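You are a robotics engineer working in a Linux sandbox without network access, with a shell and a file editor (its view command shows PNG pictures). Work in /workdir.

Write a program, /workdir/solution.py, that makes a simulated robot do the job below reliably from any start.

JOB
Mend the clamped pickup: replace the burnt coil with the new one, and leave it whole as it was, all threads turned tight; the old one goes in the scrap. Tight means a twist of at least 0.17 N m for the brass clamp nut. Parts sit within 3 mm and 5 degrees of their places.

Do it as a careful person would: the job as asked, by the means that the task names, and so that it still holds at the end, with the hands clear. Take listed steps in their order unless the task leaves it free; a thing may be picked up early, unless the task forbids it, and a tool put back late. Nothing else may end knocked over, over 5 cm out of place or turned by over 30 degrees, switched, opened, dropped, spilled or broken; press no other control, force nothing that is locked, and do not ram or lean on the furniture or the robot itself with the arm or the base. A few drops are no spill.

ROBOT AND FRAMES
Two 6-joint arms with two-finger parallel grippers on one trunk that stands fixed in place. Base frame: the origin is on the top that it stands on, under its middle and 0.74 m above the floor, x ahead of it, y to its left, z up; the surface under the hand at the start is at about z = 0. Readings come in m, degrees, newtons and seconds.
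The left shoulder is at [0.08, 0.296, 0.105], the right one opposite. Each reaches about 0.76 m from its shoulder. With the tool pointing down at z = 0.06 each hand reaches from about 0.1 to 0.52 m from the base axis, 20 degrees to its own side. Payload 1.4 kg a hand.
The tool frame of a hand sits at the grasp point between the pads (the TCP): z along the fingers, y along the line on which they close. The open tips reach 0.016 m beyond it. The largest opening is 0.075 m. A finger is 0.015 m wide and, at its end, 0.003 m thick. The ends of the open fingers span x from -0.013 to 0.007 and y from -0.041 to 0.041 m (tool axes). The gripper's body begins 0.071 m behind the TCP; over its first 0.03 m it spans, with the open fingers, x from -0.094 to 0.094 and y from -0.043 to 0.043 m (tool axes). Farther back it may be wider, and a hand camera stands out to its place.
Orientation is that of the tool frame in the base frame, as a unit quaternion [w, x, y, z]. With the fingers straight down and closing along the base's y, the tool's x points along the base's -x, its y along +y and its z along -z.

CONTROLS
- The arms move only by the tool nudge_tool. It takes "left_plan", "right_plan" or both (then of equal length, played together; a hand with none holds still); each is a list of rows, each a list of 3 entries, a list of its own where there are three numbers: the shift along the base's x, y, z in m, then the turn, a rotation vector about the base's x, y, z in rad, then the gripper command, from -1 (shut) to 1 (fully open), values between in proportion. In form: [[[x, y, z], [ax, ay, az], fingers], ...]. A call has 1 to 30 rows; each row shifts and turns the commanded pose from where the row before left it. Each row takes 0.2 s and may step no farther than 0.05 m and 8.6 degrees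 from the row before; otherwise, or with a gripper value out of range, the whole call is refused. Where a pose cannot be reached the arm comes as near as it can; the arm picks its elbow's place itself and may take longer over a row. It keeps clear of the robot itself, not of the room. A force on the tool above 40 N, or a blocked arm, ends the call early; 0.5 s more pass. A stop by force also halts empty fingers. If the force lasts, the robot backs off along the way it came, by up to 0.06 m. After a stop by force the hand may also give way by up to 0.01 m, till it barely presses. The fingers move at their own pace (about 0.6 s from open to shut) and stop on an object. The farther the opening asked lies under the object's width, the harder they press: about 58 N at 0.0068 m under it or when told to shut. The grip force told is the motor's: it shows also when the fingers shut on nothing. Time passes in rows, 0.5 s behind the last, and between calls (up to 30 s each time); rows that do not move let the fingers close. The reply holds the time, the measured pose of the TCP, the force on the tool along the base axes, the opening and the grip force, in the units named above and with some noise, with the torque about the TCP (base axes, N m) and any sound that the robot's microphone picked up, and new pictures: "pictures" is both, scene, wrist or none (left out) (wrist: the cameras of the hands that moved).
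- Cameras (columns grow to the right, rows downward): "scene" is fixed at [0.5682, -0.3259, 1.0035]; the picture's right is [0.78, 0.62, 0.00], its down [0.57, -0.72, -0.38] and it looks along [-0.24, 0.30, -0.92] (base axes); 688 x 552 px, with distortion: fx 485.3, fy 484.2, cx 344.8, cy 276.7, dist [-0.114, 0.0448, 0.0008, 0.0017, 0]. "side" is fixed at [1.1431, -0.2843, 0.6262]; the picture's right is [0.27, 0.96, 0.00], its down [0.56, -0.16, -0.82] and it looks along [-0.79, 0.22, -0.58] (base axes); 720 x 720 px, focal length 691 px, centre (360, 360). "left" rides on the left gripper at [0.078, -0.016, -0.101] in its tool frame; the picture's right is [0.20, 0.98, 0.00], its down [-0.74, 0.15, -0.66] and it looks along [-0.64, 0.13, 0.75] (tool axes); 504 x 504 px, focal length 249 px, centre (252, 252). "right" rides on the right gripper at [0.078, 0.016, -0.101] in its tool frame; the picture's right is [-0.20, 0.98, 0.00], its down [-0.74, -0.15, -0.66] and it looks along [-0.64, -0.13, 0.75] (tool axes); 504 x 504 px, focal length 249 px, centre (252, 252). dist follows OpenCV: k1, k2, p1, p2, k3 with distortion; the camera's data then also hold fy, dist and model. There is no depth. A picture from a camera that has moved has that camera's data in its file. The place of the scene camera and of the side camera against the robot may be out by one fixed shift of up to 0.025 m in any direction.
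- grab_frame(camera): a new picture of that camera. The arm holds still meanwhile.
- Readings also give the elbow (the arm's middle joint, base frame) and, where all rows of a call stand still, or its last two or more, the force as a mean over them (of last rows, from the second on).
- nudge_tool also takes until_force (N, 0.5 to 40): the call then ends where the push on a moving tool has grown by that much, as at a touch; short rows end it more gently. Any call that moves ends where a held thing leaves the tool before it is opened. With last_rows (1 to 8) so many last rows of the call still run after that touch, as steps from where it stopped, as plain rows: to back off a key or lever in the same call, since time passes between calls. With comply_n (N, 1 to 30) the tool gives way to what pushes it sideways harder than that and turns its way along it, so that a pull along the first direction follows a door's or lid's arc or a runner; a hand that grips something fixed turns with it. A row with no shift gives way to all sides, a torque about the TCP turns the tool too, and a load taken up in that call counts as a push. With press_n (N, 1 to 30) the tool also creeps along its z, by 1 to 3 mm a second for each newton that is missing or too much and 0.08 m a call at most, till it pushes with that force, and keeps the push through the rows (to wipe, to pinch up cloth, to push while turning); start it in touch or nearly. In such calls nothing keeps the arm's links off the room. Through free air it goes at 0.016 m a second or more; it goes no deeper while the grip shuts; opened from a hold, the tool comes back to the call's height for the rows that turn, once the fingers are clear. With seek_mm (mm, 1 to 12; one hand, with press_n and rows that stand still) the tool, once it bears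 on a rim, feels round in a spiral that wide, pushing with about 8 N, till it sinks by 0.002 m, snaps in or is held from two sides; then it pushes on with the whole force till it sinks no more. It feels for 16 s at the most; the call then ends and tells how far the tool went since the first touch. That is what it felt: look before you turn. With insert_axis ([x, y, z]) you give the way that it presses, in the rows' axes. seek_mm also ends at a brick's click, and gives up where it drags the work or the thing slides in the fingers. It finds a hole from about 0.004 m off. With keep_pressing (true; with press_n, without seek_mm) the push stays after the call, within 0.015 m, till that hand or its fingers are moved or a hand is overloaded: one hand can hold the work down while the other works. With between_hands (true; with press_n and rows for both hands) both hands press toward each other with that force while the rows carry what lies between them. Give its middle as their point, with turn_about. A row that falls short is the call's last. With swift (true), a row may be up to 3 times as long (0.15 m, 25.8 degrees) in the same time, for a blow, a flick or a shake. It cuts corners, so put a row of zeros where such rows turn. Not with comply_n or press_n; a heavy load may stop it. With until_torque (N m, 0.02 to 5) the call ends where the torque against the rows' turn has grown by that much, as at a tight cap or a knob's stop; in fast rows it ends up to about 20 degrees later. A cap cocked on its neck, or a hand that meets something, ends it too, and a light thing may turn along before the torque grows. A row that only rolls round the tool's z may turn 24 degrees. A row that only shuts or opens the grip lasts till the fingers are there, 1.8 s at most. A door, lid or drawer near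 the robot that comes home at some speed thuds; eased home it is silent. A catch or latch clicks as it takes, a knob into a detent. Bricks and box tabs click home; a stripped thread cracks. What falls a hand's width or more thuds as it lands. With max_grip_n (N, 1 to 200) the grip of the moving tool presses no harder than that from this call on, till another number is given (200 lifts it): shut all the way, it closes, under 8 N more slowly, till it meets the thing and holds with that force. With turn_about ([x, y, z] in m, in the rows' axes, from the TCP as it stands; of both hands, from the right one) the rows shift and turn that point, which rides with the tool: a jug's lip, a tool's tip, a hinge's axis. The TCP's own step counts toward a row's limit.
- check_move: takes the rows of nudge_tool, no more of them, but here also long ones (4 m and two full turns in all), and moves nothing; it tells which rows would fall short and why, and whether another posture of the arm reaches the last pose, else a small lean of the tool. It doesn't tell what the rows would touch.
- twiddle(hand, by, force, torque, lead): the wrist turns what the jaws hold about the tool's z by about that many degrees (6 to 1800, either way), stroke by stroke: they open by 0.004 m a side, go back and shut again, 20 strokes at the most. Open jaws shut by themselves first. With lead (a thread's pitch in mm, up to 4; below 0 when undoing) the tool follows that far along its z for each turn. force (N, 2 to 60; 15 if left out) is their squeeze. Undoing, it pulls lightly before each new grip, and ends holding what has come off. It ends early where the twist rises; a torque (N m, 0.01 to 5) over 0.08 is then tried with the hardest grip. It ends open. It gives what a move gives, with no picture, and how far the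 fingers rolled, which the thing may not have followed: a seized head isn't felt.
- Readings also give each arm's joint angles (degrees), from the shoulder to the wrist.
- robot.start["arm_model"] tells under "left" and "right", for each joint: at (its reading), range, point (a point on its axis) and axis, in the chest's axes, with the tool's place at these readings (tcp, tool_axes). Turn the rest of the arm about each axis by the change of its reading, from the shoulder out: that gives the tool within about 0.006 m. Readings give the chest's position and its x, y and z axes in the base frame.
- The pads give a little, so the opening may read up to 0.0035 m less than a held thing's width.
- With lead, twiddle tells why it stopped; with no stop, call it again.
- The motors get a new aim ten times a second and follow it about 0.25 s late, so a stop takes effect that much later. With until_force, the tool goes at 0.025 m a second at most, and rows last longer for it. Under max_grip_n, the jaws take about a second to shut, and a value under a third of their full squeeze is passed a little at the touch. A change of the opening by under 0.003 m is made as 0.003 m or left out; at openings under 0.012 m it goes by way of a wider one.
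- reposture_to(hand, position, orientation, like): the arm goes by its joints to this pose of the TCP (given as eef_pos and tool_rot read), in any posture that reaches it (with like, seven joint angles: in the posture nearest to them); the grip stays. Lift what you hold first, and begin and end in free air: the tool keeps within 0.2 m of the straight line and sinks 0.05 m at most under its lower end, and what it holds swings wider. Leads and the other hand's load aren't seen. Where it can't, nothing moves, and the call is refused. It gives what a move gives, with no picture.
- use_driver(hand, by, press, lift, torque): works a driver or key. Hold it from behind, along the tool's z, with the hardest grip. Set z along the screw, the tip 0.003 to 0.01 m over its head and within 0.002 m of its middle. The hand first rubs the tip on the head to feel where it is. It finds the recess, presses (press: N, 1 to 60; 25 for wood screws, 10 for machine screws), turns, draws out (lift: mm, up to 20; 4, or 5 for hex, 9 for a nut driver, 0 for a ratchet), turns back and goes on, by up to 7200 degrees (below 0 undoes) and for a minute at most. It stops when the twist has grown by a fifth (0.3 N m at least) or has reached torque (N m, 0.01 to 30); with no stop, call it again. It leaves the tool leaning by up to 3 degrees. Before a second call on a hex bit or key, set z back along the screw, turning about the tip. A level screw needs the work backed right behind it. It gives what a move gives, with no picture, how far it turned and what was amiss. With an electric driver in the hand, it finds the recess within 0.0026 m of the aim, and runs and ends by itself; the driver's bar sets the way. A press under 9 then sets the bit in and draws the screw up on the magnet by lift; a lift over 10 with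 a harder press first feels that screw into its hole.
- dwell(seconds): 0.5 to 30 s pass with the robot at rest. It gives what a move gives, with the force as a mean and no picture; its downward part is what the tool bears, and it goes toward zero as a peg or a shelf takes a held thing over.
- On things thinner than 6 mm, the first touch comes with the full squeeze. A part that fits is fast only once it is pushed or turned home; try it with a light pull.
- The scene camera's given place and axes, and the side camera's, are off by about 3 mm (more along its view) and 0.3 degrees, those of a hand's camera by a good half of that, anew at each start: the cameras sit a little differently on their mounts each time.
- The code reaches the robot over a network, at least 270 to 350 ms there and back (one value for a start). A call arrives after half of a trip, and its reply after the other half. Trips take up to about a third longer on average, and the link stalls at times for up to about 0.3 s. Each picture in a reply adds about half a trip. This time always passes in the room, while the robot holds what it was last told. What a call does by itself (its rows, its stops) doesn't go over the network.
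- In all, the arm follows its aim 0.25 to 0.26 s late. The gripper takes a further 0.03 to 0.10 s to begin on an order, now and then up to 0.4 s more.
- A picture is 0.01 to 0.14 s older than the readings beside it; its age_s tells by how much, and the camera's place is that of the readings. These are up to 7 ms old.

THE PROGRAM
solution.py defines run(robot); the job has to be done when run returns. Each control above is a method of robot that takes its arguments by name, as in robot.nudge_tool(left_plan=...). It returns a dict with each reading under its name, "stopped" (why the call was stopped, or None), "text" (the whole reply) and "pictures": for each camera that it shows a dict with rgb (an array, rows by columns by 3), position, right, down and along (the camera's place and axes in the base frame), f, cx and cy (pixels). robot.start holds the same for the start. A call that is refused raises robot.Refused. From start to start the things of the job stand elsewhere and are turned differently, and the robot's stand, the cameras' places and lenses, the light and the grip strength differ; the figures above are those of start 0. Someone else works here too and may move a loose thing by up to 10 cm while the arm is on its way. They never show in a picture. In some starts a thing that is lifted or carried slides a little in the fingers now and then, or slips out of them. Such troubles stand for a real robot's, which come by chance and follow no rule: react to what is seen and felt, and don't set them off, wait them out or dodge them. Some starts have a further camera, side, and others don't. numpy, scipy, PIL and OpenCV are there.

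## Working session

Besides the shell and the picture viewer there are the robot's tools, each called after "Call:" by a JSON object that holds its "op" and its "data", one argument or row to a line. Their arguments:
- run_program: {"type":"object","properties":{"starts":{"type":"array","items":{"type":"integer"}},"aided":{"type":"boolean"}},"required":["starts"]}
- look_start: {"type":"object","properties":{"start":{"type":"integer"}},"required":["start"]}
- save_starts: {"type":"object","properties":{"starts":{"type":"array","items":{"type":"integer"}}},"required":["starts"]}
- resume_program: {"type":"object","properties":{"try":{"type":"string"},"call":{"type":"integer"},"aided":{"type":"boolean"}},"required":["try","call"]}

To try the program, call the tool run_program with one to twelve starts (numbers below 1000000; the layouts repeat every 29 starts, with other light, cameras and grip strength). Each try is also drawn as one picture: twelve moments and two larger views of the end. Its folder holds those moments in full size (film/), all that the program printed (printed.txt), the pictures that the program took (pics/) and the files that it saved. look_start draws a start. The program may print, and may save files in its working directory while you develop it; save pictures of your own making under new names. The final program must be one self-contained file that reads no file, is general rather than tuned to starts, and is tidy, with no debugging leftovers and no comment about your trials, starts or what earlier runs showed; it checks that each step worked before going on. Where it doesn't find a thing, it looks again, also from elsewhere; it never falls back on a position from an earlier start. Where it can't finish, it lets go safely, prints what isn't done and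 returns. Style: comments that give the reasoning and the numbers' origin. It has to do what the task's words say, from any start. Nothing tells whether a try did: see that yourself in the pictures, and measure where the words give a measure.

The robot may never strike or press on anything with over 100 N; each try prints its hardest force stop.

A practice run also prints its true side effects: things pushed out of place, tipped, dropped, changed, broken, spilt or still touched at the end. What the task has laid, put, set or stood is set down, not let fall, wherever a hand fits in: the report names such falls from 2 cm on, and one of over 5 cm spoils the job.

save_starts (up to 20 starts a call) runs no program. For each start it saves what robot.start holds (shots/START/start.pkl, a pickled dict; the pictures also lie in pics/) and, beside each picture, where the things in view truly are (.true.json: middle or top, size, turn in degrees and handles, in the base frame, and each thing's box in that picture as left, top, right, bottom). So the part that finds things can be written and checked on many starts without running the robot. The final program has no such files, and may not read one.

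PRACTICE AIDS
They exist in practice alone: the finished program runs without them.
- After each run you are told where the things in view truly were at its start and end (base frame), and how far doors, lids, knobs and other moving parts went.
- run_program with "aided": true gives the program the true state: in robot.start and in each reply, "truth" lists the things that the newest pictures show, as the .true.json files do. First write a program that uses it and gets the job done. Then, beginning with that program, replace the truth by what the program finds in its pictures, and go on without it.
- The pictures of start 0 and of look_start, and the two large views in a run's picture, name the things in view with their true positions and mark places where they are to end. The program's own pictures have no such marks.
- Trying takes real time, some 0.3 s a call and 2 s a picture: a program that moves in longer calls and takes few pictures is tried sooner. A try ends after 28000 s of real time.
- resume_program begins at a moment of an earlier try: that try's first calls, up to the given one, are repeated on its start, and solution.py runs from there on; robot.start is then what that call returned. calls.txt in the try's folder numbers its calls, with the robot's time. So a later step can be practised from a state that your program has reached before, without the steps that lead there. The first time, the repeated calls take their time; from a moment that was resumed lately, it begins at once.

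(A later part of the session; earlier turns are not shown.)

Call:
{"op": "run_program", "data": {
  "starts": [200,201,202,203,204,205,206,207,208,209]
}}

```text
start 200: the program ran to its end; ended at 1650 s after 794 calls; force stops 0; side effects: none; picture: runs/035_start200/film.png
truly, at the start (base frame, m): potting jig middle [0.265, 0.247, 0.033], turned -92.0 degrees; magnet plate middle [0.265, 0.247, 0.028], turned -92.0 degrees; new coil middle [0.22, 0.059, 0.016], turned 38.0 degrees; cream pickup cover middle [0.265, 0.247, 0.034], turned -92.0 degrees; blue clamp bar middle [0.265, 0.247, 0.048], turned -92.0 degrees; brass clamp nut middle [0.267, 0.309, 0.059], turned -92.0 degrees; brass clamp nut middle [0.263, 0.185, 0.059], turned -92.0 degrees; scrap top [0.415, -0.265, 0.004], turned -89.0 degrees; scrap tray middle [0.415, -0.265, 0.013], turned -89.0 degrees; pickup leaflet middle [0.616, 0.124, 0.133], turned -83.0 degrees; coil board middle [0.303, -0.021, 0.005], turned -79.0 degrees; blue cloth middle [0.366, 0.643, 0.019], its own corners [[0.316, 0.63, 0.001], [0.378, 0.555, 0.001], [0.385, 0.576, 0.063], [0.406, 0.781, 0.001]], 24% lying open
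truly, at the end (base frame, m): potting jig middle [0.267, 0.248, 0.033], turned -92.0 degrees; magnet plate middle [0.267, 0.248, 0.028], turned -92.0 degrees; new coil middle [0.267, 0.248, 0.031], turned 88.0 degrees; cream pickup cover middle [0.266, 0.249, 0.034], turned -92.0 degrees; blue clamp bar middle [0.268, 0.248, 0.047], turned -92.0 degrees; brass clamp nut middle [0.269, 0.31, 0.058], turned -44.0 degrees; brass clamp nut middle [0.265, 0.186, 0.058], turned -71.0 degrees; burnt coil middle [0.415, -0.262, 0.011], turned -100.0 degrees; scrap top [0.415, -0.265, 0.004], turned -89.0 degrees; scrap tray middle [0.415, -0.265, 0.013], turned -89.0 degrees; pickup leaflet middle [0.616, 0.124, 0.133], turned -83.0 degrees; coil board middle [0.303, -0.021, 0.005], turned -79.0 degrees; blue cloth middle [0.366, 0.643, 0.019], its own corners [[0.316, 0.63, 0.001], [0.378, 0.555, 0.001], [0.385, 0.576, 0.063], [0.406, 0.781, 0.001]], 24% lying open
The pickup is mended, and the burnt coil is in the scrap.

start 201: the program ran to its end; ended at 1557 s after 739 calls; force stops 0; side effects: none; picture: runs/035_start201/film.png
truly, at the start (base frame, m): potting jig middle [0.259, 0.257, 0.033], turned -107.0 degrees; magnet plate middle [0.259, 0.257, 0.028], turned -107.0 degrees; new coil middle [0.296, 0.05, 0.016], turned 19.0 degrees; cream pickup cover middle [0.259, 0.257, 0.034], turned -107.0 degrees; blue clamp bar middle [0.259, 0.257, 0.048], turned -107.0 degrees; brass clamp nut middle [0.278, 0.316, 0.059], turned -107.0 degrees; brass clamp nut middle [0.241, 0.198, 0.059], turned -107.0 degrees; scrap top [0.387, -0.296, 0.004], turned -82.0 degrees; scrap tray middle [0.387, -0.296, 0.013], turned -82.0 degrees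; pickup leaflet middle [0.632, 0.122, 0.133], turned -86.0 degrees; coil board middle [0.295, -0.057, 0.005], turned -95.0 degrees; blue cloth middle [0.366, 0.643, 0.019], its own corners [[0.316, 0.63, 0.001], [0.378, 0.555, 0.001], [0.385, 0.576, 0.063], [0.406, 0.781, 0.001]], 24% lying open
truly, at the end (base frame, m): potting jig middle [0.258, 0.257, 0.033], turned -108.0 degrees; magnet plate middle [0.259, 0.257, 0.028], turned -108.0 degrees; new coil middle [0.26, 0.257, 0.031], turned 72.0 degrees; cream pickup cover middle [0.26, 0.257, 0.034], turned -107.0 degrees; blue clamp bar middle [0.259, 0.257, 0.047], turned -108.0 degrees; brass clamp nut middle [0.277, 0.316, 0.058], turned -166.0 degrees; brass clamp nut middle [0.24, 0.198, 0.058], turned -71.0 degrees; burnt coil middle [0.386, -0.298, 0.011], turned 106.0 degrees; scrap top [0.385, -0.297, 0.004], turned -82.0 degrees; scrap tray middle [0.385, -0.297, 0.013], turned -82.0 degrees; pickup leaflet middle [0.632, 0.122, 0.133], turned -86.0 degrees; coil board middle [0.295, -0.057, 0.005], turned -95.0 degrees; blue cloth middle [0.366, 0.643, 0.019], its own corners [[0.316, 0.63, 0.001], [0.378, 0.555, 0.001], [0.385, 0.576, 0.063], [0.406, 0.781, 0.001]], 24% lying open
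The pickup is mended, and the burnt coil is in the scrap.

start 202: the program ran to its end; ended at 2237 s after 1302 calls; force stops 0; side effects: none; picture: runs/035_start202/film.png
truly, at the start (base frame, m): potting jig middle [0.118, -0.15, 0.033], turned 3.0 degrees; magnet plate middle [0.118, -0.15, 0.028], turned 3.0 degrees; new coil middle [0.327, -0.361, 0.016], turned -5.0 degrees; cream pickup cover middle [0.118, -0.15, 0.034], turned 3.0 degrees; blue clamp bar middle [0.118, -0.15, 0.048], turned 3.0 degrees; brass clamp nut middle [0.056, -0.153, 0.059], turned 3.0 degrees; brass clamp nut middle [0.18, -0.147, 0.059], turned 3.0 degrees; scrap top [0.629, -0.359, 0.004], turned -50.0 degrees; coil board middle [0.344, -0.283, 0.005], turned -55.0 degrees; scrap tray middle [0.629, -0.359, 0.013], turned -50.0 degrees; pickup leaflet middle [0.454, 0.077, 0.133], turned -55.0 degrees; blue cloth middle [-0.09, 0.254, 0.019], its own corners [[-0.117, 0.209, 0.001], [-0.019, 0.2, 0.001], [-0.029, 0.22, 0.063], [-0.159, 0.38, 0.001]], 24% lying open
truly, at the end (base frame, m): potting jig middle [0.117, -0.147, 0.033], turned 0.0 degrees; magnet plate middle [0.116, -0.148, 0.028], turned 0.0 degrees; cream pickup cover middle [0.117, -0.147, 0.034], turned -1.0 degrees; blue clamp bar middle [0.116, -0.146, 0.047], turned 0.0 degrees; brass clamp nut middle [0.055, -0.148, 0.058], turned 114.0 degrees; brass clamp nut middle [0.179, -0.147, 0.058], turned 71.0 degrees; burnt coil middle [0.626, -0.354, 0.011], turned -80.0 degrees; scrap top [0.629, -0.359, 0.004], turned -50.0 degrees; coil board middle [0.344, -0.283, 0.005], turned -55.0 degrees; scrap tray middle [0.629, -0.359, 0.013], turned -50.0 degrees; pickup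 leaflet middle [0.454, 0.077, 0.133], turned -55.0 degrees; blue cloth middle [-0.09, 0.254, 0.019], its own corners [[-0.117, 0.209, 0.001], [-0.019, 0.2, 0.001], [-0.029, 0.22, 0.063], [-0.159, 0.38, 0.001]], 24% lying open
The pickup is mended, and the burnt coil is in the scrap.

start 203: the program ran to its end; ended at 1934 s after 1023 calls; force stops 0; side effects: none; picture: runs/035_start203/film.png
truly, at the start (base frame, m): potting jig middle [0.134, -0.131, 0.033], turned -43.0 degrees; magnet plate middle [0.134, -0.131, 0.028], turned -43.0 degrees; new coil middle [0.553, -0.064, 0.016], turned 44.0 degrees; cream pickup cover middle [0.134, -0.131, 0.034], turned -43.0 degrees; blue clamp bar middle [0.134, -0.131, 0.048], turned -43.0 degrees; brass clamp nut middle [0.089, -0.089, 0.059], turned -43.0 degrees; brass clamp nut middle [0.18, -0.173, 0.059], turned -43.0 degrees; scrap top [0.713, 0.106, 0.004], turned -20.0 degrees; pickup leaflet middle [0.382, 0.345, 0.133], turned -3.0 degrees; coil board middle [0.454, -0.003, 0.005], turned 9.0 degrees; scrap tray middle [0.713, 0.106, 0.013], turned -20.0 degrees
truly, at the end (base frame, m): potting jig middle [0.132, -0.133, 0.033], turned -44.0 degrees; magnet plate middle [0.133, -0.133, 0.028], turned -44.0 degrees; new coil middle [0.133, -0.134, 0.031], turned 136.0 degrees; cream pickup cover middle [0.132, -0.133, 0.034], turned -44.0 degrees; blue clamp bar middle [0.133, -0.134, 0.047], turned -45.0 degrees; brass clamp nut middle [0.088, -0.09, 0.058], turned 113.0 degrees; brass clamp nut middle [0.177, -0.176, 0.058], turned 12.0 degrees; burnt coil middle [0.681, 0.108, 0.011], turned -111.0 degrees; scrap top [0.686, 0.113, 0.004], turned -21.0 degrees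; pickup leaflet middle [0.382, 0.345, 0.133], turned -3.0 degrees; coil board middle [0.454, -0.003, 0.005], turned 9.0 degrees; scrap tray middle [0.686, 0.113, 0.013], turned -21.0 degrees
Trying again: the clamp nut slipped out of the fingers.
Trying again: the right hand was stopped on its way.
Trying again: the right hand was stopped on its way.
Trying again: the right hand was stopped on its way.
Trying again: the clamp nut slipped out of the fingers.
The pickup is mended, and the burnt coil is in the scrap.

start 204: the program ran to its end; ended at 2115 s after 1226 calls; force stops 0; side effects: none; picture: runs/035_start204/film.png
truly, at the start (base frame, m): potting jig middle [0.194, 0.048, 0.033], turned -51.0 degrees; magnet plate middle [0.194, 0.048, 0.028], turned -51.0 degrees; new coil middle [0.391, -0.051, 0.013], turned 60.0 degrees; cream pickup cover middle [0.194, 0.048, 0.034], turned -51.0 degrees; blue clamp bar middle [0.194, 0.048, 0.048], turned -51.0 degrees; brass clamp nut middle [0.155, 0.096, 0.059], turned -51.0 degrees; brass clamp nut middle [0.234, 0.0, 0.059], turned -51.0 degrees; scrap top [0.788, 0.058, 0.004], turned 19.0 degrees; pickup leaflet middle [0.367, 0.343, 0.133], turned -1.0 degrees; coil board middle [0.53, -0.005, 0.005], turned 0.0 degrees; scrap tray middle [0.788, 0.058, 0.013], turned 19.0 degrees
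truly, at the end (base frame, m): potting jig middle [0.194, 0.049, 0.033], turned -51.0 degrees; magnet plate middle [0.194, 0.049, 0.028], turned -51.0 degrees; new coil middle [0.194, 0.049, 0.031], turned 129.0 degrees; cream pickup cover middle [0.193, 0.049, 0.034], turned -51.0 degrees; blue clamp bar middle [0.194, 0.05, 0.047], turned -51.0 degrees; brass clamp nut middle [0.155, 0.097, 0.058], turned -33.0 degrees; brass clamp nut middle [0.233, 0.0, 0.058], turned -115.0 degrees; burnt coil middle [0.792, 0.047, 0.011], turned -124.0 degrees; scrap top [0.788, 0.058, 0.004], turned 19.0 degrees; pickup leaflet middle [0.367, 0.343, 0.133], turned -1.0 degrees; coil board middle [0.53, -0.005, 0.005], turned 0.0 degrees; scrap tray middle [0.788, 0.058, 0.013], turned 19.0 degrees
Trying again: the clamp nut does not go on.
Trying again: the clamp nut does not go on.
The pickup is mended, and the burnt coil is in the scrap.

start 205: the program ran to its end; ended at 1707 s after 822 calls; force stops 0; side effects: none; picture: runs/035_start205/film.png
truly, at the start (base frame, m): potting jig middle [0.302, 0.216, 0.033], turned -119.0 degrees; magnet plate middle [0.302, 0.216, 0.028], turned -119.0 degrees; new coil middle [0.243, 0.061, 0.016], turned 139.0 degrees; cream pickup cover middle [0.302, 0.216, 0.034], turned -119.0 degrees; blue clamp bar middle [0.302, 0.216, 0.048], turned -119.0 degrees; brass clamp nut middle [0.332, 0.27, 0.059], turned -119.0 degrees; brass clamp nut middle [0.272, 0.162, 0.059], turned -119.0 degrees; scrap top [0.369, -0.284, 0.004], turned -115.0 degrees; scrap tray middle [0.369, -0.284, 0.013], turned -115.0 degrees; pickup leaflet middle [0.609, 0.078, 0.133], turned -85.0 degrees; coil board middle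 [0.294, -0.022, 0.005], turned -89.0 degrees; blue cloth middle [0.366, 0.643, 0.019], its own corners [[0.316, 0.63, 0.001], [0.378, 0.555, 0.001], [0.385, 0.576, 0.063], [0.406, 0.781, 0.001]], 24% lying open
truly, at the end (base frame, m): potting jig middle [0.302, 0.216, 0.033], turned -119.0 degrees; magnet plate middle [0.303, 0.216, 0.028], turned -119.0 degrees; new coil middle [0.303, 0.216, 0.031], turned -119.0 degrees; cream pickup cover middle [0.303, 0.215, 0.034], turned -120.0 degrees; blue clamp bar middle [0.302, 0.215, 0.047], turned -119.0 degrees; brass clamp nut middle [0.332, 0.27, 0.058], turned -136.0 degrees; brass clamp nut middle [0.272, 0.162, 0.058], turned -104.0 degrees; burnt coil middle [0.366, -0.283, 0.011], turned -117.0 degrees; scrap top [0.369, -0.284, 0.004], turned -115.0 degrees; scrap tray middle [0.369, -0.284, 0.013], turned -115.0 degrees; pickup leaflet middle [0.609, 0.078, 0.133], turned -85.0 degrees; coil board middle [0.294, -0.022, 0.005], turned -89.0 degrees; blue cloth middle [0.366, 0.643, 0.019], its own corners [[0.316, 0.63, 0.001], [0.378, 0.555, 0.001], [0.385, 0.576, 0.063], [0.406, 0.781, 0.001]], 24% lying open
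The pickup is mended, and the burnt coil is in the scrap.

start 206: the program ran to its end; ended at 1805 s after 918 calls; force stops 0; side effects: none; picture: runs/035_start206/film.png
truly, at the start (base frame, m): potting jig middle [0.266, 0.361, 0.033], turned -109.0 degrees; magnet plate middle [0.266, 0.361, 0.028], turned -109.0 degrees; new coil middle [0.223, 0.071, 0.016], turned -89.0 degrees; cream pickup cover middle [0.266, 0.361, 0.034], turned -109.0 degrees; blue clamp bar middle [0.266, 0.361, 0.048], turned -109.0 degrees; brass clamp nut middle [0.286, 0.42, 0.059], turned -109.0 degrees; brass clamp nut middle [0.247, 0.302, 0.059], turned -109.0 degrees; scrap top [0.344, -0.291, 0.004], turned -108.0 degrees; scrap tray middle [0.344, -0.291, 0.013], turned -108.0 degrees; coil board middle [0.305, -0.043, 0.005], turned -88.0 degrees; pickup leaflet middle [0.646, 0.078, 0.133], turned -86.0 degrees; blue cloth middle [0.366, 0.643, 0.019], its own corners [[0.316, 0.63, 0.001], [0.378, 0.555, 0.001], [0.385, 0.576, 0.063], [0.406, 0.781, 0.001]], 24% lying open
truly, at the end (base frame, m): potting jig middle [0.267, 0.361, 0.033], turned -110.0 degrees; magnet plate middle [0.267, 0.36, 0.028], turned -110.0 degrees; new coil middle [0.267, 0.36, 0.031], turned 70.0 degrees; cream pickup cover middle [0.266, 0.36, 0.034], turned -110.0 degrees; blue clamp bar middle [0.268, 0.359, 0.047], turned -110.0 degrees; brass clamp nut middle [0.288, 0.419, 0.058], turned -112.0 degrees; brass clamp nut middle [0.247, 0.302, 0.058], turned -68.0 degrees; burnt coil middle [0.348, -0.289, 0.011], turned -115.0 degrees; scrap top [0.344, -0.291, 0.004], turned -108.0 degrees; scrap tray middle [0.344, -0.291, 0.013], turned -108.0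 degrees; coil board middle [0.305, -0.043, 0.005], turned -88.0 degrees; pickup leaflet middle [0.646, 0.078, 0.133], turned -86.0 degrees; blue cloth middle [0.366, 0.643, 0.019], its own corners [[0.316, 0.63, 0.001], [0.378, 0.555, 0.001], [0.385, 0.576, 0.063], [0.406, 0.781, 0.001]], 24% lying open
The pickup is mended, and the burnt coil is in the scrap.

start 207: the program ran to its end; ended at 1627 s after 749 calls; force stops 0; side effects: none; picture: runs/035_start207/film.png
truly, at the start (base frame, m): potting jig middle [0.285, 0.254, 0.033], turned -128.0 degrees; magnet plate middle [0.285, 0.254, 0.028], turned -128.0 degrees; new coil middle [0.286, 0.097, 0.007], turned -127.0 degrees; cream pickup cover middle [0.285, 0.254, 0.034], turned -128.0 degrees; blue clamp bar middle [0.285, 0.254, 0.048], turned -128.0 degrees; brass clamp nut middle [0.323, 0.303, 0.059], turned -128.0 degrees; brass clamp nut middle [0.247, 0.205, 0.059], turned -128.0 degrees; scrap top [0.355, -0.381, 0.004], turned -88.0 degrees; scrap tray middle [0.355, -0.381, 0.013], turned -88.0 degrees; coil board middle [0.298, -0.135, 0.005], turned -81.0 degrees; blue cloth middle [0.366, 0.543, 0.019], its own corners [[0.316, 0.53, 0.001], [0.378, 0.455, 0.001], [0.385, 0.476, 0.063], [0.406, 0.681, 0.001]], 24% lying open; pickup leaflet middle [0.604, 0.051, 0.133], turned -83.0 degrees; grey t-shirt middle [0.115, 0.556, 0.041], its own corners (two of the hem, then the upper outer ends) [[-0.021, 0.6, 0.002], [0.115, 0.574, 0.001], [0.029, 0.479, 0.003], [0.045, 0.635, 0.001]], the middle of its top edge [0.254, 0.547, 0.009], 13% lying open
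truly, at the end (base frame, m): potting jig middle [0.285, 0.254, 0.033], turned -129.0 degrees; magnet plate middle [0.285, 0.254, 0.028], turned -128.0 degrees; cream pickup cover middle [0.286, 0.253, 0.034], turned -129.0 degrees; blue clamp bar middle [0.285, 0.253, 0.047], turned -129.0 degrees; brass clamp nut middle [0.323, 0.303, 0.058], turned -128.0 degrees; brass clamp nut middle [0.246, 0.206, 0.058], turned -126.0 degrees; burnt coil middle [0.358, -0.381, 0.011], turned 91.0 degrees; scrap top [0.356, -0.381, 0.004], turned -87.0 degrees; scrap tray middle [0.356, -0.381, 0.013], turned -87.0 degrees; coil board middle [0.298, -0.135, 0.005], turned -81.0 degrees; blue cloth middle [0.366, 0.543, 0.019], its own corners [[0.316, 0.53, 0.001], [0.378, 0.455, 0.001], [0.385, 0.476, 0.063], [0.406, 0.681, 0.001]], 24% lying open; pickup leaflet middle [0.604, 0.051, 0.133], turned -83.0 degrees; grey t-shirt middle [0.115, 0.556, 0.041], its own corners (two of the hem, then the upper outer ends) [[-0.021, 0.6, 0.002], [0.115, 0.574, 0.001], [0.029, 0.479, 0.003], [0.045, 0.635, 0.001]], the middle of its top edge [0.254, 0.547, 0.009], 13% lying open
The pickup is mended, and the burnt coil is in the scrap.

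start 208: the program ran to its end; ended at 2198 s after 1265 calls; force stops 0; side effects: none; picture: runs/035_start208/film.png
truly, at the start (base frame, m): potting jig middle [0.188, 0.111, 0.033], turned -27.0 degrees; magnet plate middle [0.188, 0.111, 0.028], turned -27.0 degrees; new coil middle [0.276, -0.197, 0.016], turned -12.0 degrees; cream pickup cover middle [0.188, 0.111, 0.034], turned -27.0 degrees; blue clamp bar middle [0.188, 0.111, 0.048], turned -27.0 degrees; brass clamp nut middle [0.133, 0.139, 0.059], turned -27.0 degrees; brass clamp nut middle [0.243, 0.082, 0.059], turned -27.0 degrees; scrap top [0.399, -0.37, 0.004], turned -76.0 degrees; scrap tray middle [0.399, -0.37, 0.013], turned -76.0 degrees; coil board middle [0.301, -0.12, 0.005], turned -94.0 degrees; blue cloth middle [0.366, 0.543, 0.019], its own corners [[0.316, 0.53, 0.001], [0.378, 0.455, 0.001], [0.385, 0.476, 0.063], [0.406, 0.681, 0.001]], 24% lying open; pickup leaflet middle [0.604, 0.07, 0.133], turned -94.0 degrees; grey t-shirt middle [0.115, 0.556, 0.041], its own corners (two of the hem, then the upper outer ends) [[-0.021, 0.6, 0.002], [0.115, 0.574, 0.001], [0.029, 0.479, 0.003], [0.045, 0.635, 0.001]], the middle of its top edge [0.254, 0.547, 0.009], 13% lying open
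truly, at the end (base frame, m): potting jig middle [0.188, 0.111, 0.033], turned -31.0 degrees; magnet plate middle [0.189, 0.111, 0.028], turned -30.0 degrees; cream pickup cover middle [0.188, 0.112, 0.034], turned -30.0 degrees; blue clamp bar middle [0.187, 0.111, 0.047], turned -31.0 degrees; brass clamp nut middle [0.135, 0.143, 0.058], turned -148.0 degrees; brass clamp nut middle [0.241, 0.08, 0.058], turned -94.0 degrees; burnt coil middle [0.402, -0.372, 0.011], turned 109.0 degrees; scrap top [0.399, -0.37, 0.004], turned -76.0 degrees; scrap tray middle [0.399, -0.37, 0.013], turned -76.0 degrees; coil board middle [0.301, -0.12, 0.005], turned -94.0 degrees; blue cloth middle [0.366, 0.543, 0.019], its own corners [[0.316, 0.53, 0.001], [0.378, 0.455, 0.001], [0.385, 0.476, 0.063], [0.406, 0.681, 0.001]], 24% lying open; pickup leaflet middle [0.604, 0.07, 0.133], turned -94.0 degrees; grey t-shirt middle [0.115, 0.556, 0.041], its own corners (two of the hem, then the upper outer ends) [[-0.021, 0.6, 0.002], [0.115, 0.574, 0.001], [0.029, 0.479, 0.003], [0.045, 0.635, 0.001]], the middle of its top edge [0.254, 0.547, 0.009], 13% lying open
Trying again: the clamp nut does not go on.
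The pickup is mended, and the burnt coil is in the scrap.

start 209: the program ran to its end; ended at 1583 s after 782 calls; force stops 0; side effects: none; picture: runs/035_start209/film.png
truly, at the start (base frame, m): potting jig middle [0.232, 0.341, 0.033], turned -63.0 degrees; magnet plate middle [0.232, 0.341, 0.028], turned -63.0 degrees; new coil middle [0.22, 0.071, 0.014], turned 65.0 degrees; cream pickup cover middle [0.232, 0.341, 0.034], turned -63.0 degrees; blue clamp bar middle [0.232, 0.341, 0.048], turned -63.0 degrees; brass clamp nut middle [0.204, 0.396, 0.059], turned -63.0 degrees; brass clamp nut middle [0.26, 0.285, 0.059], turned -63.0 degrees; scrap top [0.344, -0.3, 0.004], turned -84.0 degrees; scrap tray middle [0.344, -0.3, 0.013], turned -84.0 degrees; pickup leaflet middle [0.609, 0.188, 0.133], turned -95.0 degrees; coil board middle [0.301, -0.057, 0.005], turned -84.0 degrees; blue cloth middle [0.366, 0.643, 0.019], its own corners [[0.316, 0.63, 0.001], [0.378, 0.555, 0.001], [0.385, 0.576, 0.063], [0.406, 0.781, 0.001]], 24% lying open
truly, at the end (base frame, m): potting jig middle [0.234, 0.343, 0.033], turned -66.0 degrees; magnet plate middle [0.235, 0.342, 0.028], turned -66.0 degrees; cream pickup cover middle [0.234, 0.344, 0.034], turned -66.0 degrees; blue clamp bar middle [0.235, 0.343, 0.047], turned -66.0 degrees; brass clamp nut middle [0.209, 0.399, 0.058], turned -68.0 degrees; brass clamp nut middle [0.26, 0.286, 0.058], turned -11.0 degrees; burnt coil middle [0.346, -0.3, 0.011], turned -75.0 degrees; scrap top [0.344, -0.3, 0.004], turned -84.0 degrees; scrap tray middle [0.344, -0.3, 0.013], turned -84.0 degrees; pickup leaflet middle [0.609, 0.188, 0.133], turned -95.0 degrees; coil board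 middle [0.301, -0.057, 0.005], turned -84.0 degrees; blue cloth middle [0.366, 0.643, 0.019], its own corners [[0.316, 0.63, 0.001], [0.378, 0.555, 0.001], [0.385, 0.576, 0.063], [0.406, 0.781, 0.001]], 24% lying open
The pickup is mended, and the burnt coil is in the scrap.
```

View /workdir/runs/035_start203/film.png

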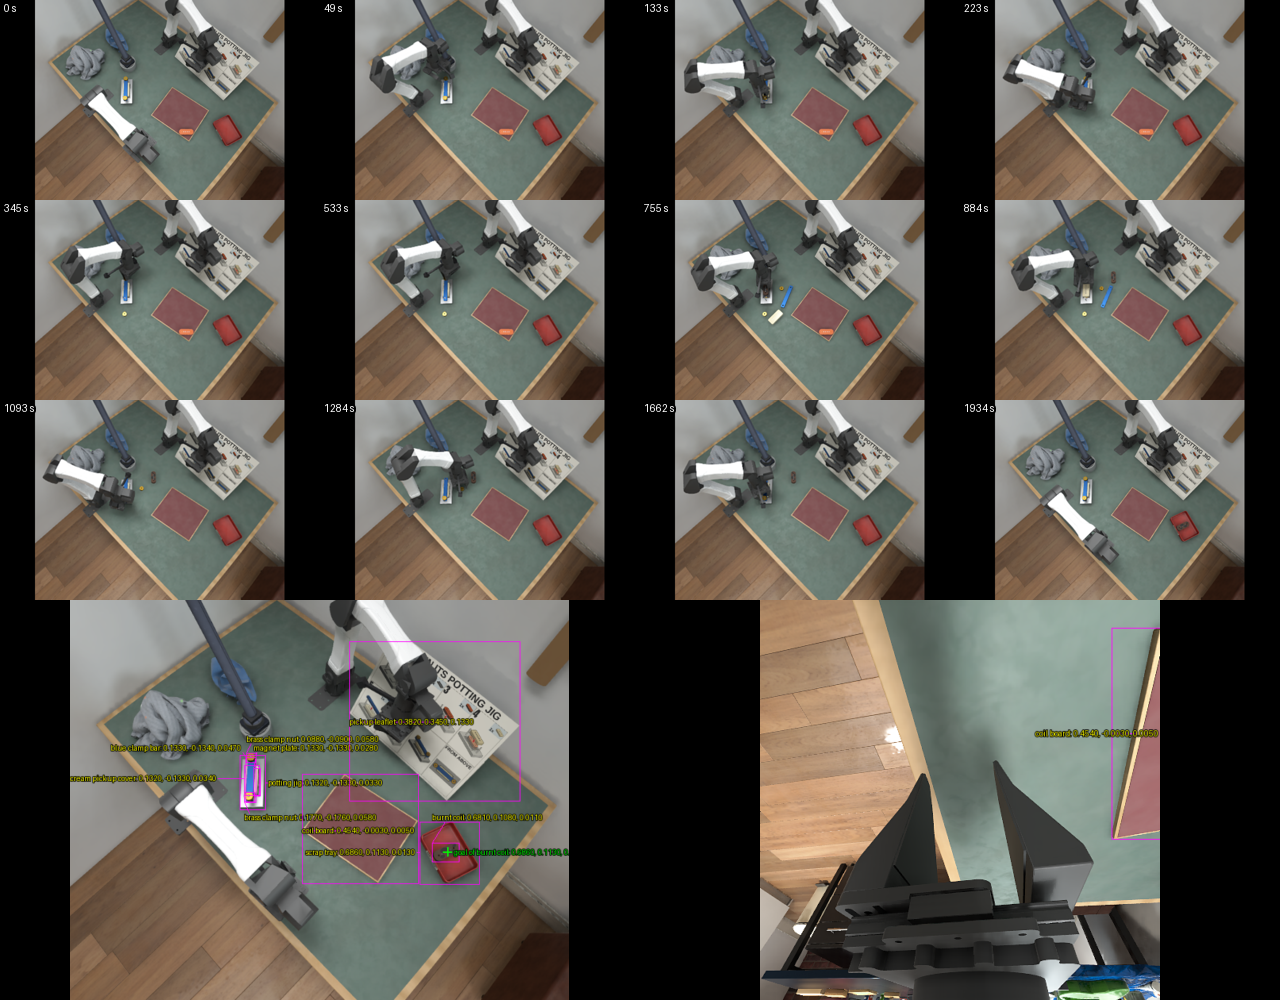

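```bash
cd /workdir; ls runs/035_start203 | head; ls runs/035_start203/pics | wc -l; head -c 1500 runs/035_start203/calls.txt; echo; grep -n -i -E "stop|left the tool|short|reach|body" runs/035_start203/calls.txt | cut -c1-260 | head -60; cat lg.sh; cat stub_full.py
```

```text
calls.txt
film
film.png
pics
printed.txt
solution.py
390
1 0.2 s grab_frame
2 2.3 s check_move
3 6.7 s nudge_tool
4 7.1 s grab_frame
5 8.0 s check_move
6 9.4 s nudge_tool
7 9.8 s grab_frame
8 10.6 s check_move
9 17.5 s nudge_tool
10 18.7 s nudge_tool
11 19.1 s grab_frame
12 24.1 s nudge_tool
13 24.4 s grab_frame
14 29.3 s nudge_tool
15 29.7 s grab_frame
16 31.1 s check_move
17 38.0 s nudge_tool
18 38.4 s grab_frame
19 43.6 s nudge_tool
20 44.0 s grab_frame
21 48.8 s nudge_tool
22 49.1 s grab_frame
23 50.3 s check_move
24 57.1 s nudge_tool
25 63.2 s nudge_tool
26 63.6 s grab_frame
27 65.5 s nudge_tool
28 65.9 s grab_frame
29 67.5 s nudge_tool
30 69.2 s nudge_tool
31 75.9 s nudge_tool
32 77.3 s nudge_tool
33 84.0 s nudge_tool
34 84.3 s grab_frame
35 85.9 s nudge_tool
36 87.8 s nudge_tool
37 94.5 s nudge_tool
38 96.0 s nudge_tool
39 102.7 s nudge_tool
40 103.0 s grab_frame
41 104.7 s nudge_tool
42 106.9 s nudge_tool
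43 113.6 s nudge_tool
44 115.0 s nudge_tool
45 121.7 s nudge_tool
46 122.0 s grab_frame
47 123.6 s nudge_tool
48 126.3 s nudge_tool
49 133.0 s nudge_tool
50 134.5 s nudge_tool
51 141.1 s nudge_tool
52 141.5 s grab_frame
53 143.1 s nudge_tool
54 145.8 s nudge_tool
55 152.4 s nudge_tool
56 153.9 s nudge_tool
57 160.6 s nudge_tool
58 160.9 s grab_frame
59 162.6 s nudge_tool
60 163.8 s nudge_tool
61 165.0 s nudge_tool
62 167.6 s nudge_tool
63 174.3 s nudge_tool
64 175.7 s nudge_tool
65 182.3 s nudge_tool
66 182.7 s grab_frame
67 184.4 s nudge_tool
68 185.6 s nudge_tool
69 188.3 s nudge_tool
70 195.2 s nudge_tool
71 196.6 s nud
#!/bin/bash
# lg.sh run from to [pattern]
awk -v a=$2 -v b=$3 '{ if (match($0,/\[[0-9]+\]/)) n=substr($0,RSTART+1,RLENGTH-2)+0; if (n>=a && n<=b) print }' runs/$1/log.txt | grep -E "${4:-.}" | sed -E -e 's/ t=[0-9.]+//' -e 's/ M=\[[^]]*\]//' -e 's/<attempt//; s/<run//' -e 's/stopped in row ([0-9]+) \([a-z ]*\): (the )?(.{14}).*/STOP\1 \3/' -e 's/  +/ /g' | cut -c1-${W:-140}
import sys;sys.path.insert(0,'/workdir')
from dev2 import *
def run(robot): full(robot)
```

```bash
cd /workdir && cat dev2.py | head -120; cp stub_full.py solution.py
```

```text
"""Development wrapper: logs, overlay pictures and state for resuming."""
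import sys,glob,types,pickle,time,os
sys.path.insert(0,'/workdir')
core=types.ModuleType('core');sys.modules['core']=core
for f in sorted(glob.glob('/workdir/src/[a-z]_*.py')): exec(compile(open(f).read(),f,'exec'),core.__dict__)
from core import *
del run
np.set_printoptions(precision=1,suppress=True,linewidth=200)
def vec(M): return np.r_[M[:3,3]*1000,np.degrees(rotation_vector(M))]
LOG=None
def log(*a):
    global LOG
    if LOG is None: LOG=open('log.txt','w',buffering=1)
    print(*a,file=LOG)
class Spy:
    def __init__(s,robot,n=0): s.r=robot;s.start=robot.start;s.n=n;s.truth=[];s.k=0
    def __getattr__(s,name):
        if name=='Refused': return s.r.Refused
        def f(**k):
            r=getattr(s.r,name)(**k);s.n+=1;s.truth=r.get('truth',s.truth);fr=sys._getframe(1);who=[]
            while fr and len(who)<4:
                if fr.f_code.co_name not in('play','move'): who.append(fr.f_code.co_name)
                fr=fr.f_back
            h=k.get('hand') or ('left' if 'left_plan' in k else 'right')
            if h+'_eef_pos' in r:
                extra=[x for x in r['text'].split('\n') if not x.startswith(('left_','right_','time_s','chest','left joints','right joints'))]
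                log(f"[{s.n}] {'<'.join(who[:3])} t={r['time_s']} {h[0]} p={np.array(r[h+'_eef_pos'])*1000} F={r[h+'_contact_force']} M={r[h+'_wrist_torque']} w={r[h+'_gripper_width']} j7={r[h+'_joint angles'][6]} el={r[h+'_joint angles'][3]}",*extra)
            elif name=='check_move' and 'short' in r['text']: log(f'[{s.n}] check',r['text'][:300])
            return r
        return f
def overlay(view,shape,M,z=2):
    im=cv2.resize(view.image.astype(np.uint8)[...,::-1],None,fx=z,fy=z,interpolation=cv2.INTER_CUBIC)
    P,_=outline_of(shape,M,view.pose[:3,3]);P=moved(M,P);ok=view.clear[view.cells(P)]>0
    for a in (view.pixels(P[ok])+.5)*z-.5: cv2.circle(im,tuple(np.round(a*16).astype(int).tolist()),14,(0,0,255),-1,cv2.LINE_AA,4)
    return im[:760]
def note(job,kind,*a):
    spy=job.robot;os.makedirs('dbg',exist_ok=True)
    if kind=='error': log('      error',np.r_[a[0][:3]*1000,np.degrees(a[0][3:])])
    elif kind=='map':
        (m,b),away,used=a;im=np.zeros(m.shape+(3,),np.uint8);im[m]=(0,160,0);im[b]=(80,40,160);im[~away]//=2;im[used]=255
        cv2.imwrite(f'dbg/{spy.n:04d}_map.png',cv2.resize(im[::-1,::-1],None,fx=3,fy=3,interpolation=cv2.INTER_NEAREST))
    elif kind=='say': log('     ',*a)
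    else:
        thing,view,pose,match=a
        log(f'   [{spy.n}] {kind} {thing.name}{"" if thing.upright else " SIDE" if thing.sideways else " OVER"} {match:.2f} at {pose[:3,3]*1000} yaw {yaw_of(pose):.1f} tilt {tilt_of(pose):.1f}'+(f' rel {vec(inv(job.jig.pose)@pose)}' if kind=='fitted' else ''))
        cv2.imwrite(f'dbg/{spy.n:04d}_{kind}_{thing.name.replace(" ","")}.jpg',overlay(view,job.jig_shape() if thing is job.jig else thing.shape,pose),[1,88])
Job.note=note
View.__getstate__=lambda s:{k:(v.astype(np.uint8) if k=='image' else v) for k,v in s.__dict__.items() if k not in('edge_maps','colours')}
def _set(s,d): s.__dict__.update(d);s.image=s.image.astype(np.float32)
View.__setstate__=_set
def save(job,tag=''):
    spy=job.robot;job.robot=None
    for a in job.arms:a.robot=None
    pickle.dump(job,open(f'state_{spy.n}.pkl','wb'));log(f'=== state {spy.n} {tag}');job.robot=spy
    for a in job.arms:a.robot=spy
def load(robot,run,n):
    job=pickle.load(open(f'/workdir/runs/{run}/state_{n}.pkl','rb'));spy=job.robot=Spy(robot,n)
    for a in job.arms:a.robot=spy;a.limits[0,2]=LEAST_BEND
    job.__dict__.setdefault('cameras',['scene']);job.__dict__.setdefault('roll_ranges',{});job.__dict__.setdefault('turns',dict.fromkeys(job.nuts,0.0))
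    for t,S in((job.jig,[JIG]),(job.tray,[TRAY]),(job.burnt,COILS),(job.coil,COILS),(job.cover,COVERS),(job.bar,BARS),(job.nuts[0],NUTS),(job.nuts[1],NUTS)):
        k=[x is t.shape for x in t.shapes].index(True) if hasattr(t,'shapes') else 0
        t.__dict__.setdefault('slant',0);t.shapes=S;t.lie(S[k])
    return job
def tell(job,*names):
    for t in job.robot.truth:
        if any(n in t['name'] for n in names): log('      truth',t['name'],t.get('centre'),t['yaw'],t.get('tilt'),t.get('size'))
def full(robot,job=None,first=0,last=99):
    job=job or Job(Spy(robot))
    try:
        for k,(name,step,*parts) in enumerate(job.steps()):
            if first<=k<=last: job.step=k;job.attempt(step,*parts);tell(job,'jig',*[p.name.split()[-1] for p in parts]);save(job,f'{k} {name}')
        print('done')
    except Exception as e:
        import traceback;log(traceback.format_exc());print('FAILED',name,repr(e))
    job.withdraw()
def inject(seed,p=0.4):
    """Practice only: let held parts fall at random moments."""
    rng=np.random.default_rng(seed);play=Arm.play;done=set()
    def f(arm,rows,**o):
        who=sys._getframe(2).f_code.co_name;job=f.job;key=(getattr(job,'step',0),)
        if arm.held and who=='travel' and key not in done and rng.random()<p:
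            done.add(key);k=int(rng.integers(1,len(rows)+1));play(arm,rows[:k],**o);log(f'DROP {arm.held.name} from',(arm.pose@arm.grasp)[:3,3]*1000)
            arm.opening=arm.held.width+0.008;play(arm,[arm.row()]*3);arm.opening=0;name=arm.held.name.split()[-1]
            try: return play(arm,[arm.row()]*4)
            finally: arm.robot.grab_frame(camera='scene');tell(job,name,'jig')
        return play(arm,rows,**o)
    Arm.play=f;return f
```

Call:
{"op": "run_program", "data": {
  "starts": [203,204,208]
}}

```text
start 203: the program ran to its end; ended at 1834 s after 1045 calls; force stops 0; side effects: none; picture: runs/036_start203/film.png
truly, at the start (base frame, m): potting jig middle [0.134, -0.131, 0.033], turned -43.0 degrees; magnet plate middle [0.134, -0.131, 0.028], turned -43.0 degrees; new coil middle [0.553, -0.064, 0.016], turned 44.0 degrees; cream pickup cover middle [0.134, -0.131, 0.034], turned -43.0 degrees; blue clamp bar middle [0.134, -0.131, 0.048], turned -43.0 degrees; brass clamp nut middle [0.089, -0.089, 0.059], turned -43.0 degrees; brass clamp nut middle [0.18, -0.173, 0.059], turned -43.0 degrees; scrap top [0.713, 0.106, 0.004], turned -20.0 degrees; pickup leaflet middle [0.382, 0.345, 0.133], turned -3.0 degrees; coil board middle [0.454, -0.003, 0.005], turned 9.0 degrees; scrap tray middle [0.713, 0.106, 0.013], turned -20.0 degrees
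truly, at the end (base frame, m): potting jig middle [0.134, -0.131, 0.033], turned -44.0 degrees; magnet plate middle [0.134, -0.132, 0.028], turned -44.0 degrees; new coil middle [0.134, -0.132, 0.031], turned 136.0 degrees; cream pickup cover middle [0.135, -0.133, 0.034], turned -44.0 degrees; blue clamp bar middle [0.134, -0.131, 0.048], turned -44.0 degrees; brass clamp nut middle [0.089, -0.088, 0.059], turned -8.0 degrees; brass clamp nut middle [0.178, -0.174, 0.059], turned 176.0 degrees; burnt coil middle [0.297, -0.077, 0.007], turned -32.0 degrees; scrap top [0.713, 0.106, 0.004], turned -20.0 degrees; pickup leaflet middle [0.382, 0.345, 0.133], turned -3.0 degrees; coil board middle [0.454, -0.003, 0.005], turned 9.0 degrees
Trying again: the clamp bar slipped out of the fingers.
Trying again: the hand was stopped over the nut.
Trying again: the burnt coil slipped out of the fingers.
Trying again: the jig is out of reach.
Trying again: the jig is out of reach.
Trying again: the jig is out of reach.
Trying again: the jig is out of reach.
Trying again: the jig is out of reach.
Trying again: the jig is out of reach.
FAILED scrapping the burnt coil Mishap('the jig is out of reach')

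start 204: the program ran to its end; ended at 1653 s after 819 calls; force stops 0; side effects: none; picture: runs/036_start204/film.png
truly, at the start (base frame, m): potting jig middle [0.194, 0.048, 0.033], turned -51.0 degrees; magnet plate middle [0.194, 0.048, 0.028], turned -51.0 degrees; new coil middle [0.391, -0.051, 0.013], turned 60.0 degrees; cream pickup cover middle [0.194, 0.048, 0.034], turned -51.0 degrees; blue clamp bar middle [0.194, 0.048, 0.048], turned -51.0 degrees; brass clamp nut middle [0.155, 0.096, 0.059], turned -51.0 degrees; brass clamp nut middle [0.234, 0.0, 0.059], turned -51.0 degrees; scrap top [0.788, 0.058, 0.004], turned 19.0 degrees; pickup leaflet middle [0.367, 0.343, 0.133], turned -1.0 degrees; coil board middle [0.53, -0.005, 0.005], turned 0.0 degrees; scrap tray middle [0.788, 0.058, 0.013], turned 19.0 degrees
truly, at the end (base frame, m): potting jig middle [0.194, 0.048, 0.033], turned -51.0 degrees; magnet plate middle [0.195, 0.049, 0.028], turned -51.0 degrees; new coil middle [0.195, 0.049, 0.031], turned 129.0 degrees; cream pickup cover middle [0.196, 0.05, 0.034], turned -51.0 degrees; blue clamp bar middle [0.194, 0.05, 0.047], turned -51.0 degrees; brass clamp nut middle [0.155, 0.097, 0.058], turned -90.0 degrees; brass clamp nut middle [0.233, 0.0, 0.058], turned -118.0 degrees; burnt coil middle [0.776, 0.048, 0.011], turned 52.0 degrees; scrap top [0.788, 0.058, 0.004], turned 19.0 degrees; pickup leaflet middle [0.367, 0.343, 0.133], turned -1.0 degrees; coil board middle [0.53, -0.005, 0.005], turned 0.0 degrees; scrap tray middle [0.788, 0.058, 0.013], turned 19.0 degrees
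done

start 208: the program ran to its end; ended at 1635 s after 807 calls; force stops 0; side effects: none; picture: runs/036_start208/film.png
truly, at the start (base frame, m): potting jig middle [0.188, 0.111, 0.033], turned -27.0 degrees; magnet plate middle [0.188, 0.111, 0.028], turned -27.0 degrees; new coil middle [0.276, -0.197, 0.016], turned -12.0 degrees; cream pickup cover middle [0.188, 0.111, 0.034], turned -27.0 degrees; blue clamp bar middle [0.188, 0.111, 0.048], turned -27.0 degrees; brass clamp nut middle [0.133, 0.139, 0.059], turned -27.0 degrees; brass clamp nut middle [0.243, 0.082, 0.059], turned -27.0 degrees; scrap top [0.399, -0.37, 0.004], turned -76.0 degrees; scrap tray middle [0.399, -0.37, 0.013], turned -76.0 degrees; coil board middle [0.301, -0.12, 0.005], turned -94.0 degrees; blue cloth middle [0.366, 0.543, 0.019], its own corners [[0.316, 0.53, 0.001], [0.378, 0.455, 0.001], [0.385, 0.476, 0.063], [0.406, 0.681, 0.001]], 24% lying open; pickup leaflet middle [0.604, 0.07, 0.133], turned -94.0 degrees; grey t-shirt middle [0.115, 0.556, 0.041], its own corners (two of the hem, then the upper outer ends) [[-0.021, 0.6, 0.002], [0.115, 0.574, 0.001], [0.029, 0.479, 0.003], [0.045, 0.635, 0.001]], the middle of its top edge [0.254, 0.547, 0.009], 13% lying open
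truly, at the end (base frame, m): potting jig middle [0.187, 0.112, 0.033], turned -28.0 degrees; magnet plate middle [0.188, 0.112, 0.028], turned -28.0 degrees; cream pickup cover middle [0.187, 0.114, 0.034], turned -29.0 degrees; blue clamp bar middle [0.187, 0.113, 0.047], turned -28.0 degrees; brass clamp nut middle [0.133, 0.142, 0.058], turned -103.0 degrees; brass clamp nut middle [0.242, 0.083, 0.058], turned -104.0 degrees; burnt coil middle [0.4, -0.372, 0.011], turned 109.0 degrees; scrap top [0.399, -0.37, 0.004], turned -76.0 degrees; scrap tray middle [0.399, -0.37, 0.013], turned -76.0 degrees; coil board middle [0.302, -0.12, 0.005], turned -94.0 degrees; blue cloth middle [0.366, 0.543, 0.019], its own corners [[0.316, 0.53, 0.001], [0.378, 0.455, 0.001], [0.385, 0.476, 0.063], [0.406, 0.681, 0.001]], 24% lying open; pickup leaflet middle [0.604, 0.07, 0.133], turned -94.0 degrees; grey t-shirt middle [0.115, 0.556, 0.041], its own corners (two of the hem, then the upper outer ends) [[-0.021, 0.6, 0.002], [0.115, 0.574, 0.001], [0.029, 0.479, 0.003], [0.045, 0.635, 0.001]], the middle of its top edge [0.254, 0.547, 0.009], 13% lying open
done
```

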